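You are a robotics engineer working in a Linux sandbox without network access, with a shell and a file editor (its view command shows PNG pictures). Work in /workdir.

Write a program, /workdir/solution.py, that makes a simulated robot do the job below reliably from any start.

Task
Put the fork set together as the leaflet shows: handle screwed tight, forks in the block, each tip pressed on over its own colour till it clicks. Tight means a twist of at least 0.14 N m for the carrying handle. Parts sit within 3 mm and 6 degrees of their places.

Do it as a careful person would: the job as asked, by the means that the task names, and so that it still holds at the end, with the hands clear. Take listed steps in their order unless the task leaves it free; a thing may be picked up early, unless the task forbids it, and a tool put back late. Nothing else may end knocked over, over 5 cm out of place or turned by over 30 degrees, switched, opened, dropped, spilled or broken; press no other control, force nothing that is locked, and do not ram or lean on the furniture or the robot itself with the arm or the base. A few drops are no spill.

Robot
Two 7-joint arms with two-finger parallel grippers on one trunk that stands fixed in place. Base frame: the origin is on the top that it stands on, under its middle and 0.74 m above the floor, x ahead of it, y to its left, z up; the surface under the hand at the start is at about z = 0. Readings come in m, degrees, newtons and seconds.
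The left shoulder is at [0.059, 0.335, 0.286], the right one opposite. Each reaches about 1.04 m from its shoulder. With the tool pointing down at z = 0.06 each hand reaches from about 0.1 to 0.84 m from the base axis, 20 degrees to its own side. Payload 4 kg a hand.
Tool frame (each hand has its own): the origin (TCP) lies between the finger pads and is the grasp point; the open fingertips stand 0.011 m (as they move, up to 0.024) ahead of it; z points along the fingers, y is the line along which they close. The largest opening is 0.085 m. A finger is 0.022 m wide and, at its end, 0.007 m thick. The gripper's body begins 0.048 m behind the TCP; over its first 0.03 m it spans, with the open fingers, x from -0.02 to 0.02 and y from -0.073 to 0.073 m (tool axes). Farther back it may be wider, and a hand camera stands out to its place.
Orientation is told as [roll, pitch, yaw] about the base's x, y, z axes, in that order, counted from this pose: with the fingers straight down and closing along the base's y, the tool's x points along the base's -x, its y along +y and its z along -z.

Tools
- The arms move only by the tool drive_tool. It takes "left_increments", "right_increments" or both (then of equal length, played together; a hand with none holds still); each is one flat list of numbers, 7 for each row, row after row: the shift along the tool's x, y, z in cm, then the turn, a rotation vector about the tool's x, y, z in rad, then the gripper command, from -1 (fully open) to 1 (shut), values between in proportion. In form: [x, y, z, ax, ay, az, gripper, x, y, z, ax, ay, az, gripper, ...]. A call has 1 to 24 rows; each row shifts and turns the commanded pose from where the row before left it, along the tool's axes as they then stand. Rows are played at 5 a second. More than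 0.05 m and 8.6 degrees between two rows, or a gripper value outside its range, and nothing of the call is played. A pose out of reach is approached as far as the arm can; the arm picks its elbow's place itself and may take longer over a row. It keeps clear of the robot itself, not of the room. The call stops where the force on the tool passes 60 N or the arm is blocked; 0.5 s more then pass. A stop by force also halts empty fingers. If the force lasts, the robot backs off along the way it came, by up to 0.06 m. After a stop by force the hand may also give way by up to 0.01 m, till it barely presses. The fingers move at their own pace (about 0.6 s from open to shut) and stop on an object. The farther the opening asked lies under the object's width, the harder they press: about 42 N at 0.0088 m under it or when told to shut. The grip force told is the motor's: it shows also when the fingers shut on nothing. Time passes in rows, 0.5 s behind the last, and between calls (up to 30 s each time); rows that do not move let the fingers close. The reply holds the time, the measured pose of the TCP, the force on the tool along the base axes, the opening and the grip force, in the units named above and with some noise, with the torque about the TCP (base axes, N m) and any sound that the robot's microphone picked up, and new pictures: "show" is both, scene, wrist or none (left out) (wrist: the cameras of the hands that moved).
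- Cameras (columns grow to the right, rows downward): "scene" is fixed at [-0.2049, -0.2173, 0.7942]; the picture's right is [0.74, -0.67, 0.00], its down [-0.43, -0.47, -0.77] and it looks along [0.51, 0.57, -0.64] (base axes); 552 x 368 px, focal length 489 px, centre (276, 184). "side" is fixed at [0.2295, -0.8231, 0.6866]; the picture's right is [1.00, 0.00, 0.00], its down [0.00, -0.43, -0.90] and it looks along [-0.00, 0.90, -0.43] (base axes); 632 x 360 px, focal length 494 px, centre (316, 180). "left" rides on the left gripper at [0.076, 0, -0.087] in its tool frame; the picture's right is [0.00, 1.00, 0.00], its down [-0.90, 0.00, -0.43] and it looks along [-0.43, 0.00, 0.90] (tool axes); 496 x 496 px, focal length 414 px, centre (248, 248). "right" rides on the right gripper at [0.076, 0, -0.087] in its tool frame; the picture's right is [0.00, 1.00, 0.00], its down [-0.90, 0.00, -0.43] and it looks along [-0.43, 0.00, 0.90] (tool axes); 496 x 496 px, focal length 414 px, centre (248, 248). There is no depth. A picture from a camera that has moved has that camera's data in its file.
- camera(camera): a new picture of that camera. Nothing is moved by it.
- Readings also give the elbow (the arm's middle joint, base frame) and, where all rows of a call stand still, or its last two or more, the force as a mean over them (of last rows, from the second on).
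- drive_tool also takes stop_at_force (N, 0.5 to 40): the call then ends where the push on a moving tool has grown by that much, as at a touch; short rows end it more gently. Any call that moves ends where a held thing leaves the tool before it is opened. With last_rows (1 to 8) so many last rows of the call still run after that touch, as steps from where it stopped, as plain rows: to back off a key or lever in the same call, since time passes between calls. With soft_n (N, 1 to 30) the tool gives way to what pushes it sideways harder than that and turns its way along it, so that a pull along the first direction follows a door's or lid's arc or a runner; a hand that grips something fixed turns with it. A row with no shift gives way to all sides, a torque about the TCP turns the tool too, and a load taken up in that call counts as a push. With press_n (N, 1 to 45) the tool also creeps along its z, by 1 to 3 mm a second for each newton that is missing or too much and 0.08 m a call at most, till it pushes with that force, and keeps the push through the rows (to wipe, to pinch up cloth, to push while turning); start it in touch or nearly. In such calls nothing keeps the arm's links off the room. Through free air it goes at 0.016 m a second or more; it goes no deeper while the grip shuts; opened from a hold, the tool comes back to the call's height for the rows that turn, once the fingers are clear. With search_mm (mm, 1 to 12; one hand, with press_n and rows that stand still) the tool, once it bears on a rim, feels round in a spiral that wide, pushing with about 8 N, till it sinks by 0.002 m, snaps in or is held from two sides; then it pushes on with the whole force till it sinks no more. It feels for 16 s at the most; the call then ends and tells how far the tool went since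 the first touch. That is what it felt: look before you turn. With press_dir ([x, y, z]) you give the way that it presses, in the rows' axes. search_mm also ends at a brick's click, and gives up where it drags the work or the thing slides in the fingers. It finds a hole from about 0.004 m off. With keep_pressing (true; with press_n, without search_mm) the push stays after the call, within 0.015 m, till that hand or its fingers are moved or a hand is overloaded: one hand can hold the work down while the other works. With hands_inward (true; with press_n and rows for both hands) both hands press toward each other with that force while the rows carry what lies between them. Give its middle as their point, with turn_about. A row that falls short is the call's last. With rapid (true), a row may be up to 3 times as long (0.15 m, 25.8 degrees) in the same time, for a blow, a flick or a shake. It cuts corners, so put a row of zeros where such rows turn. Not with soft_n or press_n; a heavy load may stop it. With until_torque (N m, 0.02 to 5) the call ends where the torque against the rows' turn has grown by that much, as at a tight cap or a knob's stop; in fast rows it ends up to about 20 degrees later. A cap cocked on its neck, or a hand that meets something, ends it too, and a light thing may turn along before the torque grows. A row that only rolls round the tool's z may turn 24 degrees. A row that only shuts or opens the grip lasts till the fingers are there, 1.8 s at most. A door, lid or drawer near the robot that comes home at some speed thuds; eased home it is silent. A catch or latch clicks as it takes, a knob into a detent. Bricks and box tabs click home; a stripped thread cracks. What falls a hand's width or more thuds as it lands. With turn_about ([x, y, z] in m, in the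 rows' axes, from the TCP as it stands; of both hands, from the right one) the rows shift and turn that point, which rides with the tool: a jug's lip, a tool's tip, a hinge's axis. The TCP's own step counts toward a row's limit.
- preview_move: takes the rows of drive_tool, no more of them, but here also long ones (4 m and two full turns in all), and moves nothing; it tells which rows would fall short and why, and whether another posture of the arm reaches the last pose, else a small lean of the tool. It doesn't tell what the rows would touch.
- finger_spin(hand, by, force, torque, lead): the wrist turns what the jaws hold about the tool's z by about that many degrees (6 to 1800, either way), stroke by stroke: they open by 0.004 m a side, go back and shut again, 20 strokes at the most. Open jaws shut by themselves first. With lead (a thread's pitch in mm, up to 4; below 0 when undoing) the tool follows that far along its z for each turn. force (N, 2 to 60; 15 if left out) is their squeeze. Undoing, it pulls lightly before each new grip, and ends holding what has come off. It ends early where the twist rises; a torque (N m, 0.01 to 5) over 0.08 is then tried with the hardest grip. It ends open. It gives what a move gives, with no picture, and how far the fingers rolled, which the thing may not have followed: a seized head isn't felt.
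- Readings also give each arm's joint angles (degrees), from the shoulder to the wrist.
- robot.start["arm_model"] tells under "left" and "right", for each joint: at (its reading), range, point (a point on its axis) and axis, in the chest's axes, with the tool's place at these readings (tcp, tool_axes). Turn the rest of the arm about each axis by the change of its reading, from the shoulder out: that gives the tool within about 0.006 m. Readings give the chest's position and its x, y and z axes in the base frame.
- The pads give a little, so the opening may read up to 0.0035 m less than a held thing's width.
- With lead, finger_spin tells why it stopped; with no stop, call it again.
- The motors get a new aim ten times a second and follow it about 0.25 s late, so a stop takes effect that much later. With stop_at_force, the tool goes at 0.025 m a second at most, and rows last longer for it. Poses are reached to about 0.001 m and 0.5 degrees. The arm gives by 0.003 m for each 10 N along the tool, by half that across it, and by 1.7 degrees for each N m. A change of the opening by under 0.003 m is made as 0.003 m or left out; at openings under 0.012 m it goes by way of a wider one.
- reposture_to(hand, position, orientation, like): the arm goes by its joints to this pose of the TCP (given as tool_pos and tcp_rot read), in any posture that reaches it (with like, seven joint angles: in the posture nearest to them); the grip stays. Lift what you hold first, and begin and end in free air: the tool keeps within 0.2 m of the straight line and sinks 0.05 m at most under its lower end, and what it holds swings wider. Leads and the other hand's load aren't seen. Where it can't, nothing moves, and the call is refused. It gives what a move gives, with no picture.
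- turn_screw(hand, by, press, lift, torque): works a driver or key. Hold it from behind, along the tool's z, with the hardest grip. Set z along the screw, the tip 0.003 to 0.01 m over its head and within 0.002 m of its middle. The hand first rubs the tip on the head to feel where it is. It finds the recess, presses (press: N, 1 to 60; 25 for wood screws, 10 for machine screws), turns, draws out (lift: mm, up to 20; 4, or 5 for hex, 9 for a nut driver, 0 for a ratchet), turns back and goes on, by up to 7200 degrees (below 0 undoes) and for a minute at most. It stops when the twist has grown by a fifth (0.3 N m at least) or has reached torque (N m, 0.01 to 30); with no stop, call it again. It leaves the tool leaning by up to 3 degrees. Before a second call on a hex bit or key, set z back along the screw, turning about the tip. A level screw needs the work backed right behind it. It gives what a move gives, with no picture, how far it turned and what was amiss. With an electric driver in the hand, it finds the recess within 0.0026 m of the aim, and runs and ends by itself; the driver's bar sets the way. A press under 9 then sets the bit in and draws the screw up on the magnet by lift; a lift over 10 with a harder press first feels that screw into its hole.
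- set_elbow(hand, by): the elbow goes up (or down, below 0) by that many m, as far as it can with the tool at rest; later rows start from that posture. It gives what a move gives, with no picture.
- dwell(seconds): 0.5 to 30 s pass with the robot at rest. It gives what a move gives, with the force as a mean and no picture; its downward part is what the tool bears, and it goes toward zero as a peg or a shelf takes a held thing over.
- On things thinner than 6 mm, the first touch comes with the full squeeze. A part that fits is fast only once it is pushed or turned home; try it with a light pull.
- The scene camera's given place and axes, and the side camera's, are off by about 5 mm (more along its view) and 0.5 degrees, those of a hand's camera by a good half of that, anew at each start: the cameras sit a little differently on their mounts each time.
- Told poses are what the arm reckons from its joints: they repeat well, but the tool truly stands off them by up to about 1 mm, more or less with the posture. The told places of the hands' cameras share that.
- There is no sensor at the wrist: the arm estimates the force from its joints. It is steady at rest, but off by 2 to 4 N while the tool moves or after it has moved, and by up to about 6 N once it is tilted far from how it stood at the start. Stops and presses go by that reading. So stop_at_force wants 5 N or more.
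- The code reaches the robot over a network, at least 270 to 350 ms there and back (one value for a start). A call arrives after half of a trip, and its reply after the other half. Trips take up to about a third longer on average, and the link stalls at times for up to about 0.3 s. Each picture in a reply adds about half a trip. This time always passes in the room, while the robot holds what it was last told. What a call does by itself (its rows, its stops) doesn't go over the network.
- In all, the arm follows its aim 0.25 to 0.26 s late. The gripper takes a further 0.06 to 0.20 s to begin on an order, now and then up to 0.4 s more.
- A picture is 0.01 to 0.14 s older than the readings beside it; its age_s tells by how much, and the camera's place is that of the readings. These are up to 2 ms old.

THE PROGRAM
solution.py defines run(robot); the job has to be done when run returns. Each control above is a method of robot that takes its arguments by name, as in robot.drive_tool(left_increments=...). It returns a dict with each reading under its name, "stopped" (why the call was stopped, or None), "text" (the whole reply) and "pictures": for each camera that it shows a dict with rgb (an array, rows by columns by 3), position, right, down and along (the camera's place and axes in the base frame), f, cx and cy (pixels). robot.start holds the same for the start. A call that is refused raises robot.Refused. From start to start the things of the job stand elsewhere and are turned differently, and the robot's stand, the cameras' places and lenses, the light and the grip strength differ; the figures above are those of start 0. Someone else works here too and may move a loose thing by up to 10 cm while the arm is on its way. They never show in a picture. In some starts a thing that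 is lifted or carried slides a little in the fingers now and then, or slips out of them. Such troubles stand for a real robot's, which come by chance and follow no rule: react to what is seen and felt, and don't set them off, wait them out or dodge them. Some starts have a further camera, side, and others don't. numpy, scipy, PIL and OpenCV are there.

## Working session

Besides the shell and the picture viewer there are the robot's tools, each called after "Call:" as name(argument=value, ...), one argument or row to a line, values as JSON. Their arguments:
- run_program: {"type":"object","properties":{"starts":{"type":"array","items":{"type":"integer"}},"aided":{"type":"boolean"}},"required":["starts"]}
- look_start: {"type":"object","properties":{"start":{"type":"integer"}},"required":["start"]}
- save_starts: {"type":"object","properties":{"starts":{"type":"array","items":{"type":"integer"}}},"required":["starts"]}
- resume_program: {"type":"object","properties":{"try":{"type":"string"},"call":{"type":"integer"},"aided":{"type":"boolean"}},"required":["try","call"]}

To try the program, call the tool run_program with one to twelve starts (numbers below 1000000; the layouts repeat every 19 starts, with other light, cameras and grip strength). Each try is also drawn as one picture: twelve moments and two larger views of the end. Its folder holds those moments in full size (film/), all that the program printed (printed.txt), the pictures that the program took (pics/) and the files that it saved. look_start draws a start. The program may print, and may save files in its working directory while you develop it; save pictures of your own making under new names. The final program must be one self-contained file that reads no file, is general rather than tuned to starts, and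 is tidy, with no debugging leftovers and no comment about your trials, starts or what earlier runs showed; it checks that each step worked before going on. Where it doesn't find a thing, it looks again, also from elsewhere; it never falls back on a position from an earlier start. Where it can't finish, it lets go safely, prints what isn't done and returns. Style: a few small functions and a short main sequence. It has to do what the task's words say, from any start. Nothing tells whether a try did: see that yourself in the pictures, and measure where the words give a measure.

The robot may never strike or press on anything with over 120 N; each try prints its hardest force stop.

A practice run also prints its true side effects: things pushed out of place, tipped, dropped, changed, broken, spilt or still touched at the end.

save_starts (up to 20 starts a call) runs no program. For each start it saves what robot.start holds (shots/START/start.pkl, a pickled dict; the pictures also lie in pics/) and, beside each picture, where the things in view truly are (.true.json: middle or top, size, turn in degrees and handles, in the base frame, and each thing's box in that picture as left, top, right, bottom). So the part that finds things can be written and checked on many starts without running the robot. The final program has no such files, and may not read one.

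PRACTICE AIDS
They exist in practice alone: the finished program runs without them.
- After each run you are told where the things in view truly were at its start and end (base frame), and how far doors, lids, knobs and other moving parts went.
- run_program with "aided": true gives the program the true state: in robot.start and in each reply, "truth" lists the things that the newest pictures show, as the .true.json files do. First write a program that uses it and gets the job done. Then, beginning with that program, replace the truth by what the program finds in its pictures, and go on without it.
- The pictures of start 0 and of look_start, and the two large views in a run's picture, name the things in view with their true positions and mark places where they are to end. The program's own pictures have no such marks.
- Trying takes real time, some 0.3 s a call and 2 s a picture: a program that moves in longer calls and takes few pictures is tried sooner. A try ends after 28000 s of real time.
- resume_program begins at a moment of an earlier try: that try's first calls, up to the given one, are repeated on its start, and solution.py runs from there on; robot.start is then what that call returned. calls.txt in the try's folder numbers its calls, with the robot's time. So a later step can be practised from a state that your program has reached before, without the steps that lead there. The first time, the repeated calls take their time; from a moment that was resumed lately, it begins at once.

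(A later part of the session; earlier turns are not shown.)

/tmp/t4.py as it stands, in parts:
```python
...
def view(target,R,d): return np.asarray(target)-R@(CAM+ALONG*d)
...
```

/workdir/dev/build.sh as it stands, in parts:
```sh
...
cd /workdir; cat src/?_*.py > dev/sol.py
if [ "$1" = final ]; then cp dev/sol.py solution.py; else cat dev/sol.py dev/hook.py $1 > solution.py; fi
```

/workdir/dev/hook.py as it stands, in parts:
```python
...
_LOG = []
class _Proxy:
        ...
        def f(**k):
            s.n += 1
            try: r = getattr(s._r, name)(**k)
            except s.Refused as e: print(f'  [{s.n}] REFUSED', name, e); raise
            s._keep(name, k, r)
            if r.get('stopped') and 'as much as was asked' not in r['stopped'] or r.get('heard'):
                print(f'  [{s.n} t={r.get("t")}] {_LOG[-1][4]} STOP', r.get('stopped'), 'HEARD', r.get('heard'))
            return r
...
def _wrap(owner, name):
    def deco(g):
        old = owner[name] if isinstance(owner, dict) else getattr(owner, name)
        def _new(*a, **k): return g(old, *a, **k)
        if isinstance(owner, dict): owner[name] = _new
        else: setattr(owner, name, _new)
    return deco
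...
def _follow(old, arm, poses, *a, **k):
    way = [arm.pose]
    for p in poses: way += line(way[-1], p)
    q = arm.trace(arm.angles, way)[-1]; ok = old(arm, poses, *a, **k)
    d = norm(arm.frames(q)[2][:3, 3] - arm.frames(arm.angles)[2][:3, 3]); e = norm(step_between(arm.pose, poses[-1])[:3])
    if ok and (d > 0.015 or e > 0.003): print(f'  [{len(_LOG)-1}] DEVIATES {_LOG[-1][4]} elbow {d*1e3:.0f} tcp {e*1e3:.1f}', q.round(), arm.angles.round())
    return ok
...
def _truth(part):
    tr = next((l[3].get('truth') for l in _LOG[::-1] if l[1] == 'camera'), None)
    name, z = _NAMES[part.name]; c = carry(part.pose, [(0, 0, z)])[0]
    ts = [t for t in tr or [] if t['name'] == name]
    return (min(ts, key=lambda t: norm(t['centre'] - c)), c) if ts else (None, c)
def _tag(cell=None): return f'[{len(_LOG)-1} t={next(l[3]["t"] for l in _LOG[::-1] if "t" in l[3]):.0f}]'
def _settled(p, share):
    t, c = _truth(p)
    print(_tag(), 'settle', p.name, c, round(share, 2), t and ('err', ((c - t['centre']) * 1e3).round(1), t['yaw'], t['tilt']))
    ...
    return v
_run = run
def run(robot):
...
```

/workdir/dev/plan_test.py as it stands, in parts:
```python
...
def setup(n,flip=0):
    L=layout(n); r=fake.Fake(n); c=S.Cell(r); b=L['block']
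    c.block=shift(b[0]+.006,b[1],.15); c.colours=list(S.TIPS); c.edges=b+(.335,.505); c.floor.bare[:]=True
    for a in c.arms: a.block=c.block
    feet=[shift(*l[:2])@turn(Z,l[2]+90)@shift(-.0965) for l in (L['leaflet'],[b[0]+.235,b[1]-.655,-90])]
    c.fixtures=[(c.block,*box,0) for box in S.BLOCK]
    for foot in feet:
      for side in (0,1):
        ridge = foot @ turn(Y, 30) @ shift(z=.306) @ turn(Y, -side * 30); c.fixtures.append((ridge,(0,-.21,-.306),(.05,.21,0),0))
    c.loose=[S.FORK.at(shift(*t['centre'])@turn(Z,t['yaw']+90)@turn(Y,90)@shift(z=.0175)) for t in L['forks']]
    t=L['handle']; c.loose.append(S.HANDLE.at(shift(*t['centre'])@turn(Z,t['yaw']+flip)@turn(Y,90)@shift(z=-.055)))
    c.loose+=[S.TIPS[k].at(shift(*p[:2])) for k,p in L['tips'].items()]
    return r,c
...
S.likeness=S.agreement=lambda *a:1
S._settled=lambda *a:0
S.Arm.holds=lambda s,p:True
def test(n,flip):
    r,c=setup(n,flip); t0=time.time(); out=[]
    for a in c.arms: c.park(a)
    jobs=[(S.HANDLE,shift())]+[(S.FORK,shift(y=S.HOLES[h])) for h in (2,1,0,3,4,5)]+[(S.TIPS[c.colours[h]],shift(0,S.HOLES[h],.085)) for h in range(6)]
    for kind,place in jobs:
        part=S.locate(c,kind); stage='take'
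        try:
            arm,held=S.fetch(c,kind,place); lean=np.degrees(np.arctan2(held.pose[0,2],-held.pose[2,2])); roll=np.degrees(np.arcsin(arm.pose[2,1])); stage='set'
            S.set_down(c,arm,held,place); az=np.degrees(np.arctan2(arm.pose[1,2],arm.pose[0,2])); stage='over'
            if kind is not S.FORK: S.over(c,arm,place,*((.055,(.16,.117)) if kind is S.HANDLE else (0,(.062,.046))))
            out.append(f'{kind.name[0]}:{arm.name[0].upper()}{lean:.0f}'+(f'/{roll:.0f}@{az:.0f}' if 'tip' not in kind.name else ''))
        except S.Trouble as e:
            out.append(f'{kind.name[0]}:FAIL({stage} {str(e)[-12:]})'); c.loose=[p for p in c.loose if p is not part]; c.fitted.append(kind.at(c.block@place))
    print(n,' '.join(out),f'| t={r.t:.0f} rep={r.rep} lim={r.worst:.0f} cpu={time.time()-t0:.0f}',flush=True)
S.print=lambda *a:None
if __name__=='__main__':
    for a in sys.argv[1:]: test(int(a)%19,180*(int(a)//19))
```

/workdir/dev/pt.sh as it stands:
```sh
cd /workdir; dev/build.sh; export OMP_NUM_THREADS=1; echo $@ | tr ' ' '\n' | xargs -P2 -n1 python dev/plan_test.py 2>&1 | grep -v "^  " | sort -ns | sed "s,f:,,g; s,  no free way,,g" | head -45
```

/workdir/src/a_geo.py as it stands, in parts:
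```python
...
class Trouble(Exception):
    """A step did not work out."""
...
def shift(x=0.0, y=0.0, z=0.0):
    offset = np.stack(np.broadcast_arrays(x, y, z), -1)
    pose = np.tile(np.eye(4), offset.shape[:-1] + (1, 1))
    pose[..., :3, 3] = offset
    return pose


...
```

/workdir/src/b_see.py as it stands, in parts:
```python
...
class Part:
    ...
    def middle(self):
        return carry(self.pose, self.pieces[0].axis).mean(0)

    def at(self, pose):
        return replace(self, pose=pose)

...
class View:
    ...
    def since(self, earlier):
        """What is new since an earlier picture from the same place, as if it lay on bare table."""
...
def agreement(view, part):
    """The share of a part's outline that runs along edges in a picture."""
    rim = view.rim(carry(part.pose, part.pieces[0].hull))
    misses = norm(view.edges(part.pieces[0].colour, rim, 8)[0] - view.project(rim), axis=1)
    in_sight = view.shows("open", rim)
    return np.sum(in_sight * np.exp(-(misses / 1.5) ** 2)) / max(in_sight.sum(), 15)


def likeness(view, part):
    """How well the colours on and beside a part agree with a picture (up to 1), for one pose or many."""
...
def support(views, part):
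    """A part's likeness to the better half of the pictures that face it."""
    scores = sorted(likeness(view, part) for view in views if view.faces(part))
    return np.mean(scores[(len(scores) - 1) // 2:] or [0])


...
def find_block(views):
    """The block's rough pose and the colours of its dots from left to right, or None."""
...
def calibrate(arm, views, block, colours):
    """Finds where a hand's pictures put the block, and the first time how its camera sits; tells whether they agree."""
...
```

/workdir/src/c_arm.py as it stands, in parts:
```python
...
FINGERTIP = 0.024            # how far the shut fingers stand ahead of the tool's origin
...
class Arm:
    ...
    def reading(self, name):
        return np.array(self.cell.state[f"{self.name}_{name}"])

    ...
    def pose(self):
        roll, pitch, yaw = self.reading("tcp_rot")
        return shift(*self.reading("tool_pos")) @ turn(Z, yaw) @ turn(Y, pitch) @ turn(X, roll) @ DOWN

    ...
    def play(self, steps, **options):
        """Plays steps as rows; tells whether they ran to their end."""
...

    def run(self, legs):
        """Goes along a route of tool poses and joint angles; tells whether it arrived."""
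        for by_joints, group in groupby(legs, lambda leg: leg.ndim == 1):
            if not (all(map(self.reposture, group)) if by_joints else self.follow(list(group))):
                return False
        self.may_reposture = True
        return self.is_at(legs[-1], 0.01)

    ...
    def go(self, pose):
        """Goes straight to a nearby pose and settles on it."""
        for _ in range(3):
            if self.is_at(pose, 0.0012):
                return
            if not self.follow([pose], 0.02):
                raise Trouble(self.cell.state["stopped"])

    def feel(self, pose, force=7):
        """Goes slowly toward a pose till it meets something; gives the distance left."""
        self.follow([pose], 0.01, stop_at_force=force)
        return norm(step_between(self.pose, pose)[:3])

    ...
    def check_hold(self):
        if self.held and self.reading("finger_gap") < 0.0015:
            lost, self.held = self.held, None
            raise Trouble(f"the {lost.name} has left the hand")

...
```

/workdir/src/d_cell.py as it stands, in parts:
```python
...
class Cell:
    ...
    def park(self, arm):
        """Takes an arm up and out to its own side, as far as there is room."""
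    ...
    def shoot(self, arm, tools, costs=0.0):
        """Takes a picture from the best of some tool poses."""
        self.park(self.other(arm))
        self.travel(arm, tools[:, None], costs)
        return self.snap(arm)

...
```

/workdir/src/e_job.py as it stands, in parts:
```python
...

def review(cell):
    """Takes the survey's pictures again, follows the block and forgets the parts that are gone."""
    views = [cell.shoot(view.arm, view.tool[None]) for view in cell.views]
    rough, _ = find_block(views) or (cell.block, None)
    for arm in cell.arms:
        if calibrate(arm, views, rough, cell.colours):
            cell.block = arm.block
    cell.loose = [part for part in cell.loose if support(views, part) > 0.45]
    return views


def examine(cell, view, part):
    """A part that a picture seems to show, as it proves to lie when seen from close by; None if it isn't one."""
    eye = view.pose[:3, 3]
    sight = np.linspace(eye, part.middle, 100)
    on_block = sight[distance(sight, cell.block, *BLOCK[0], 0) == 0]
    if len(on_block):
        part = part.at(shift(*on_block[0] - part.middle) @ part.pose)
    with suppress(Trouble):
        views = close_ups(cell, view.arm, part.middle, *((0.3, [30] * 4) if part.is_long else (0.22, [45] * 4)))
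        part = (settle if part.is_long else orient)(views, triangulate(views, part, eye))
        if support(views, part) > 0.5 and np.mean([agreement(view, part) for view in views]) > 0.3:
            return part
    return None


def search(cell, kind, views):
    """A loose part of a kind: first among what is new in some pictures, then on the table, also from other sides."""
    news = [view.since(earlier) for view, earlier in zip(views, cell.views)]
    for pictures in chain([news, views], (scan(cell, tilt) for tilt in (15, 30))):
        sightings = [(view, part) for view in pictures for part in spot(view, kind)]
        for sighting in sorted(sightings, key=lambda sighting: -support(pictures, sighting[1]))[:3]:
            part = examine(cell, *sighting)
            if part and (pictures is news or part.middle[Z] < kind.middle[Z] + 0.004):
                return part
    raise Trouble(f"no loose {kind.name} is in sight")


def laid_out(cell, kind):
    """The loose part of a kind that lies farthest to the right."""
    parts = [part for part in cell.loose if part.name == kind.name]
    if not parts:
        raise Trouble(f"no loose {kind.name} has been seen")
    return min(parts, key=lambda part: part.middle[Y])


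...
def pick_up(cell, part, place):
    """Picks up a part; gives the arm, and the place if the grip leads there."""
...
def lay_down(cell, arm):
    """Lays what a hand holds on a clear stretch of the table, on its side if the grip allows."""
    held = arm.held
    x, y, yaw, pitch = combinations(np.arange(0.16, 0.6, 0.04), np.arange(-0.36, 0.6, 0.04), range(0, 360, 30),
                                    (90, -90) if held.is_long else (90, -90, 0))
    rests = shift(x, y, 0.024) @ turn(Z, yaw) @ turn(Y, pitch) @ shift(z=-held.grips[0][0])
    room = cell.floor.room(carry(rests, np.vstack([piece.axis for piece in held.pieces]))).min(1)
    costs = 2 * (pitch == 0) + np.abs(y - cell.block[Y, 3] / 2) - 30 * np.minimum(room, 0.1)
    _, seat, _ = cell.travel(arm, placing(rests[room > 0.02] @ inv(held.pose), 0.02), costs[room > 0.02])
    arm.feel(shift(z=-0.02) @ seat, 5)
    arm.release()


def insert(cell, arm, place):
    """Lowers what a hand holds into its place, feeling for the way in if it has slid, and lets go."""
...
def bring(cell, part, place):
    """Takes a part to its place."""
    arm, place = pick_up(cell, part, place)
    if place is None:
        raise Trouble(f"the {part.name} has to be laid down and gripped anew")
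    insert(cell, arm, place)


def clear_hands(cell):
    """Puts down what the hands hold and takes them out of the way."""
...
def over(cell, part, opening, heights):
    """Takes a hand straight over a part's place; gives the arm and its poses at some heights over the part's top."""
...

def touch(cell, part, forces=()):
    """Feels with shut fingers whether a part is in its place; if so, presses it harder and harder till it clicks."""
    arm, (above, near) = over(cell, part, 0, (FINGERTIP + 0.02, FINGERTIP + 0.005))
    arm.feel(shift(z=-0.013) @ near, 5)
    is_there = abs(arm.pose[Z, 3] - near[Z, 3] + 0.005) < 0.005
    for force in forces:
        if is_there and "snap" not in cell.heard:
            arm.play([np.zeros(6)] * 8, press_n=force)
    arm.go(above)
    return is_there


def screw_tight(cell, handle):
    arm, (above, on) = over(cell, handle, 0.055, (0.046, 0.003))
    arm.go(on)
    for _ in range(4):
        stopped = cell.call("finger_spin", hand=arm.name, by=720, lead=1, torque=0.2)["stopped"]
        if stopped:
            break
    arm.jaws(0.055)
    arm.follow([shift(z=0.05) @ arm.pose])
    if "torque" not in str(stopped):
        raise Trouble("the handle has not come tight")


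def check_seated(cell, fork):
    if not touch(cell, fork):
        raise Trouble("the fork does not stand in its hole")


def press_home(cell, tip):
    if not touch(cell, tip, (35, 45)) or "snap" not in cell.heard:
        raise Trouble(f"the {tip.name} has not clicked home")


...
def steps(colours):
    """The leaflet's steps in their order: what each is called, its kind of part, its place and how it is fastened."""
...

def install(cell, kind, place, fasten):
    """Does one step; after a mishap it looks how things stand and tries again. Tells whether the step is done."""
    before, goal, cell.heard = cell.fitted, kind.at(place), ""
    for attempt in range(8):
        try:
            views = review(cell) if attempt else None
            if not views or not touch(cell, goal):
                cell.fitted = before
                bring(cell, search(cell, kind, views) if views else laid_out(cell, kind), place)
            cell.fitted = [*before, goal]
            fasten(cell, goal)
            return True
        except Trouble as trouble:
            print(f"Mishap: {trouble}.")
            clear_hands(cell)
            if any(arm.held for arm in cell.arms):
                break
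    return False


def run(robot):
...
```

```bash
cd /workdir && python - <<'E'
s=open('src/e_job.py').read()
a=s.index('def review('); b=s.index('def examine(')
s=s[:a]+'''def review(cell):
    """Takes the survey's pictures again, follows the block and forgets the parts that are gone.

    Gives the pictures, and the same with only what is new in them.
    """
    views, news = [], []
    for earlier in cell.views:
        with suppress(Trouble):
            views.append(cell.shoot(earlier.arm, earlier.tool[None]))
            news.append(views[-1].since(earlier))
    rough, _ = find_block(views) or (cell.block, None)
    for arm in cell.arms:
        if calibrate(arm, views, rough, cell.colours):
            cell.block = arm.block
    cell.loose = [part for part in cell.loose if support(views, part) > 0.45]
    return views, news


'''+s[b:]
s=s.replace("def search(cell, kind, views):","def search(cell, kind, views, news):").replace("    news = [view.since(earlier) for view, earlier in zip(views, cell.views)]\n","")
s=s.replace("arm.feel(shift(z=-0.02) @ seat, 5)","arm.feel(shift(z=-0.02) @ seat)")
a=s.index('def touch('); b=s.index('def screw_tight(')
s=s[:a]+'''def touch(cell, part, forces=()):
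    """Feels with shut fingers how much too high a part stands in its place; None if it isn't there.

    If forces are given, it presses with one after the other till the part clicks.
    """
    arm, (above, near) = over(cell, part, 0, (FINGERTIP + 0.035, FINGERTIP + 0.005))
    arm.feel(shift(z=-0.017) @ near)
    height = arm.pose[Z, 3] - near[Z, 3] + 0.005
    for force in forces:
        if abs(height) < 0.005 and "snap" not in cell.heard:
            arm.play([np.zeros(6)] * 8, press_n=force)
    arm.go(above)
    return height if height > -0.007 else None


'''+s[b:]
s=s.replace('''    if not touch(cell, fork):
''','''    height = touch(cell, fork)
    if height is None or abs(height) > 0.004:
''')
s=s.replace("if not touch(cell, tip, (35, 45)) or","if touch(cell, tip, (35, 45)) is None or")
a=s.index('def install('); b=s.index('def run(')
s=s[:a]+'''def install(cell, kind, place, fasten):
    """Does one step; after a mishap it looks how things stand and tries again. Tells whether the step is done."""
    before, goal, mishaps, cell.heard = cell.fitted, kind.at(place), [], ""
    while all(mishaps.count(mishap) < 3 for mishap in mishaps) and not any(arm.held for arm in cell.arms):
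        try:
            pictures = review(cell) if mishaps else None
            if not mishaps or touch(cell, goal) is None:
                cell.fitted = before
                bring(cell, search(cell, kind, *pictures) if mishaps else laid_out(cell, kind), place)
            cell.fitted = [*before, goal]
            fasten(cell, goal)
            return True
        except Trouble as trouble:
            print(f"Mishap: {trouble}.")
            mishaps.append(str(trouble))
            clear_hands(cell)
    return False


'''+s[b:]
open('src/e_job.py','w').write(s)
s=open('src/c_arm.py').read()
s=s.replace('''                raise Trouble(self.cell.state["stopped"])''','''                self.check_hold()
                raise Trouble(f"the {self.name} arm was stopped")''')
open('src/c_arm.py','w').write(s)

s=open('dev/hook.py').read()
a=s.index("def _settled("); b=s.index("_run = run")
s=s[:a]+'''def _err(p):
    t, c = _truth(p)
    return f"{p.name} {c.round(3)} tilt {np.degrees(np.arccos(np.clip(p.pose[2, 2], -1, 1))):.0f}" + (f" err {((c - t['centre']) * 1e3).round(1)} tilt {t['tilt']}" if t else '')
@_wrap(globals(), 'fit')
def _fit(old, views, *a, **k):
    p = old(views, *a, **k)
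    if _sys._getframe(2).f_code.co_name == 'pick_up' and views[0]: print(_tag(), 'hover', _err(p), f'like {likeness(views[0], p):.2f} ag {agreement(views[0], p):.2f} moved {norm(p.middle - a[0].middle) * 1e3:.1f}')
    return p
@_wrap(globals(), 'pick_up')
def _pick(old, cell, *a, **k):
    arm, place = old(cell, *a, **k); held = arm.held
    print(_tag(), 'fetched', held.name, arm.name, 'lean', round(np.degrees(np.arctan2(held.pose[0, 2], -held.pose[2, 2]))), 'roll', round(np.degrees(np.arcsin(arm.pose[2, 1]))), 'gap', arm.reading('finger_gap'))
    return arm, place
@_wrap(globals(), 'examine')
def _examine(old, cell, view, part):
    p = old(cell, view, part); print(_tag(), 'EXAMINE', part.name, part.middle.round(3), '->', p and _err(p)); return p
@_wrap(globals(), 'touch')
def _touch(old, cell, part, *a):
    h = old(cell, part, *a); print(_tag(), 'touch', part.name, h and round(h * 1e3, 1)); return h
@_wrap(globals(), 'calibrate')
def _calib(old, arm, *a):
    ok = old(arm, *a); print(_tag(), 'block', arm.name, ok, ok and arm.block[:3, 3]); return ok
@_wrap(globals(), 'survey')
def _survey(old, cell):
    old(cell); print(_tag(), 'SURVEY', len(cell.loose), [(f[0][:2, 3] - cell.block[:2, 3]).round(2) for f in cell.fixtures[::2]])
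@_wrap(Arm, 'feel')
def _feel(old, arm, pose, *a):
    left = old(arm, pose, *a); who = _sys._getframe(2).f_code.co_name
    if who in ('insert', 'lay_down'): print('   ', who, round(left * 1e3 - 8, 1))
    return left
@_wrap(Planner, 'choose')
def _choose(old, pl, *a):
    try: return old(pl, *a)
    except Trouble: print(_tag(), 'NOWAY', pl.arm.name, '/'.join(f.name for f in _tb.extract_stack()[-7:] if f.name[0] != '_')); raise
'''+s[b:]
s=s.replace("if ok and (d > 0.015 or e > 0.003)","if ok and (d > 0.03 or e > 0.007) and 'touch/go' not in _LOG[-1][4]")
open('dev/hook.py','w').write(s)

s=open('dev/plan_test.py').read()
s=s.replace("c.floor.bare[:]=True","c.floor.bare[:]=True; c.floor.clear=c.floor.bare*1.").replace("c.fixtures=[(c.block,*box,0) for box in S.BLOCK]","c.fixtures=[]")
a=s.index("S._settled"); b=s.index("    print(n,' '.join")
s=s[:a]+'''def test(n,flip):
    r,c=setup(n,flip); t0=time.time(); out=[]
    for a in c.arms: c.park(a)
    for _,kind,place,fasten in S.steps(c.colours):
        part=S.laid_out(c,kind); stage='take'; r.width={h:kind.width for h in r.width}
        try:
            arm,pl=S.pick_up(c,part,place); held=arm.held; lean=np.degrees(np.arctan2(held.pose[0,2],-held.pose[2,2])); roll=np.degrees(np.arcsin(arm.pose[2,1])); stage='set'
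            if pl is None: stage='lay'; out.append('SHIFT'); S.lay_down(c,arm)
            else: S.insert(c,arm,place)
            az=np.degrees(np.arctan2(arm.pose[1,2],arm.pose[0,2])); stage='over'; c.fitted.append(kind.at(place))
            S.over(c,kind.at(place),*((.055,(.046,.003)) if kind is S.HANDLE else (0,(.059,.029))))
            out.append(f'{kind.name[0]}:{arm.name[0].upper()}{lean:.0f}'+(f'/{roll:.0f}@{az:.0f}' if 'tip' not in kind.name else ''))
        except S.Trouble as e:
            out.append(f'{kind.name[0]}:FAIL({stage} {str(e)[-12:]})'); c.fitted.append(kind.at(place))
            for a in c.arms: a.held=None
'''+s[b:]
open('dev/plan_test.py','w').write(s)
E
cat > dev/odd.py <<'E'
# print only the unusual lines of dbg.txt
import sys,re,glob,numpy as np
for d in sorted(glob.glob(f'/workdir/runs/{sys.argv[1]}*')):
    print('==',d.split('/')[-1]); last=''; nb=0
    for l in open(d+'/dbg.txt'):
        l=l.rstrip(); nums=lambda s:np.array([float(x) for x in re.findall(r'-?\d+\.?\d*',s)])
        if 'fetched' in l: last=l; continue
        if ' hover ' in l:
            last=''; v=nums(l.split('like')[1])
            if v[0]+v[1]>.9 and v[2]<5 and ('err' not in l or np.abs(nums(l.split('err')[1])[:3]).max()<(4 if 'fork' in l else 2)): continue
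        elif l.startswith('    insert') and abs(nums(l)[0])<4: continue
        elif ' touch ' in l and ('None' in l or abs(nums(l)[-1])<2.5): continue
        elif ' block ' in l and 'True' in l: continue
        elif 'SURVEY 13' in l and l.count('array')==2: continue
        elif 'HEARD snap' in l or 'the twist at' in l or not l.strip() or l.startswith('  File') or 'Traceback' in l: continue
        if last: print(last); last=''
        print(re.sub(r'  +',' ',l).replace('; the commanded pose is now the measured one','').replace('install/','')[:170])
E
bash dev/pt.sh 0 2 7 9
```

```text
0 h:R-80/0@120 L-70/-10@-80 L-70/-10@-70 L-70/-0@-60 L-70/-0@60 L-70/-0@50 L-70/10@50 r:L-0 y:R-30 g:R15 b:L-30 w:R15 p:R-15 | t=510 rep=18 lim=9 cpu=17
/workdir/dev/sol.py:825: UserWarning: Gimbal lock detected. Setting third angle to zero since it is not possible to uniquely determine all angles.
/workdir/dev/sol.py:825: UserWarning: Gimbal lock detected. Setting third angle to zero since it is not possible to uniquely determine all angles.
2 h:R-80/-0@20 L60/-0@-80 L60/0@-80 L60/0@-60 L60/0@60 L-70/0@50 L60/-20@60 r:L-15 y:L-15 g:L-0 b:R30 w:FAIL(take here it lies) p:R-15 | t=420 rep=16 lim=13 cpu=19
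7 h:R90/0@130 L-70/-10@-60 L60/0@-70 L60/-0@-60 L60/-0@70 L-70/-0@60 L-70/0@60 r:L-0 y:L-30 g:L0 b:R15 w:R-30 p:R15 | t=511 rep=28 lim=10 cpu=17
9 h:R-90/0@-30 L70/0@-120 L70/0@-110 R-70/20@-10 L80/0@10 L80/0@0 L-80/30@-10 r:L15 y:L-0 g:L-0 b:L15 w:L-15 p:R0 | t=491 rep=20 lim=7 cpu=25
```

```bash
cd /workdir; ls; ls src dev runs | head -150; wc -l src/*.py; cat dev/build.sh
```

```text
dev
pics
runs
shots
solution.py
src
start0
view
dev:
base0.py
build.sh
calls.py
data.py
e1.py
e2.py
e3.py
e4.py
e5.py
e6.py
e7.py
fake.py
fallen.py
hook.py
kin0.py
layouts.py
leaflets.json
m1.py
m2.py
m3.py
m4.py
m5.py
masks.py
mont.py
odd.py
plan_test.py
pt.sh
sol.py
sol_old.py
stuck.py
summ.py
summ.txt
summ2.py
t1.py
t_agree.py
t_find.py
t_floor.py
t_hover.py
t_leaf.py
t_orient.py
t_search.py
t_since.py
why.py
x0.py

runs:
002_start0
003_start0
004_start12
005_start12
006_start12
007_start12
008_start12
009_start18
009_start2
009_start7
009_start9
010_start0
010_start1
010_start11
010_start3
010_start4
010_start5
010_start6
010_start8
012_start100
012_start101
012_start102
012_start103
012_start104
012_start105
012_start106
012_start107
012_start108
012_start109
013_start100
013_start107
014_start100
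014_start107
015_start120
015_start121
015_start122
015_start123
015_start124
015_start125
015_start126
015_start127

src:
a_geo.py
b_see.py
c_arm.py
d_cell.py
e_job.py
   90 src/a_geo.py
  399 src/b_see.py
  317 src/c_arm.py
   80 src/d_cell.py
  341 src/e_job.py
 1227 total
#!/bin/bash
# dev/build.sh [scenario.py]  -> solution.py with dev hook;  dev/build.sh final -> clean
cd /workdir; cat src/?_*.py > dev/sol.py
if [ "$1" = final ]; then cp dev/sol.py solution.py; else cat dev/sol.py dev/hook.py $1 > solution.py; fi
```

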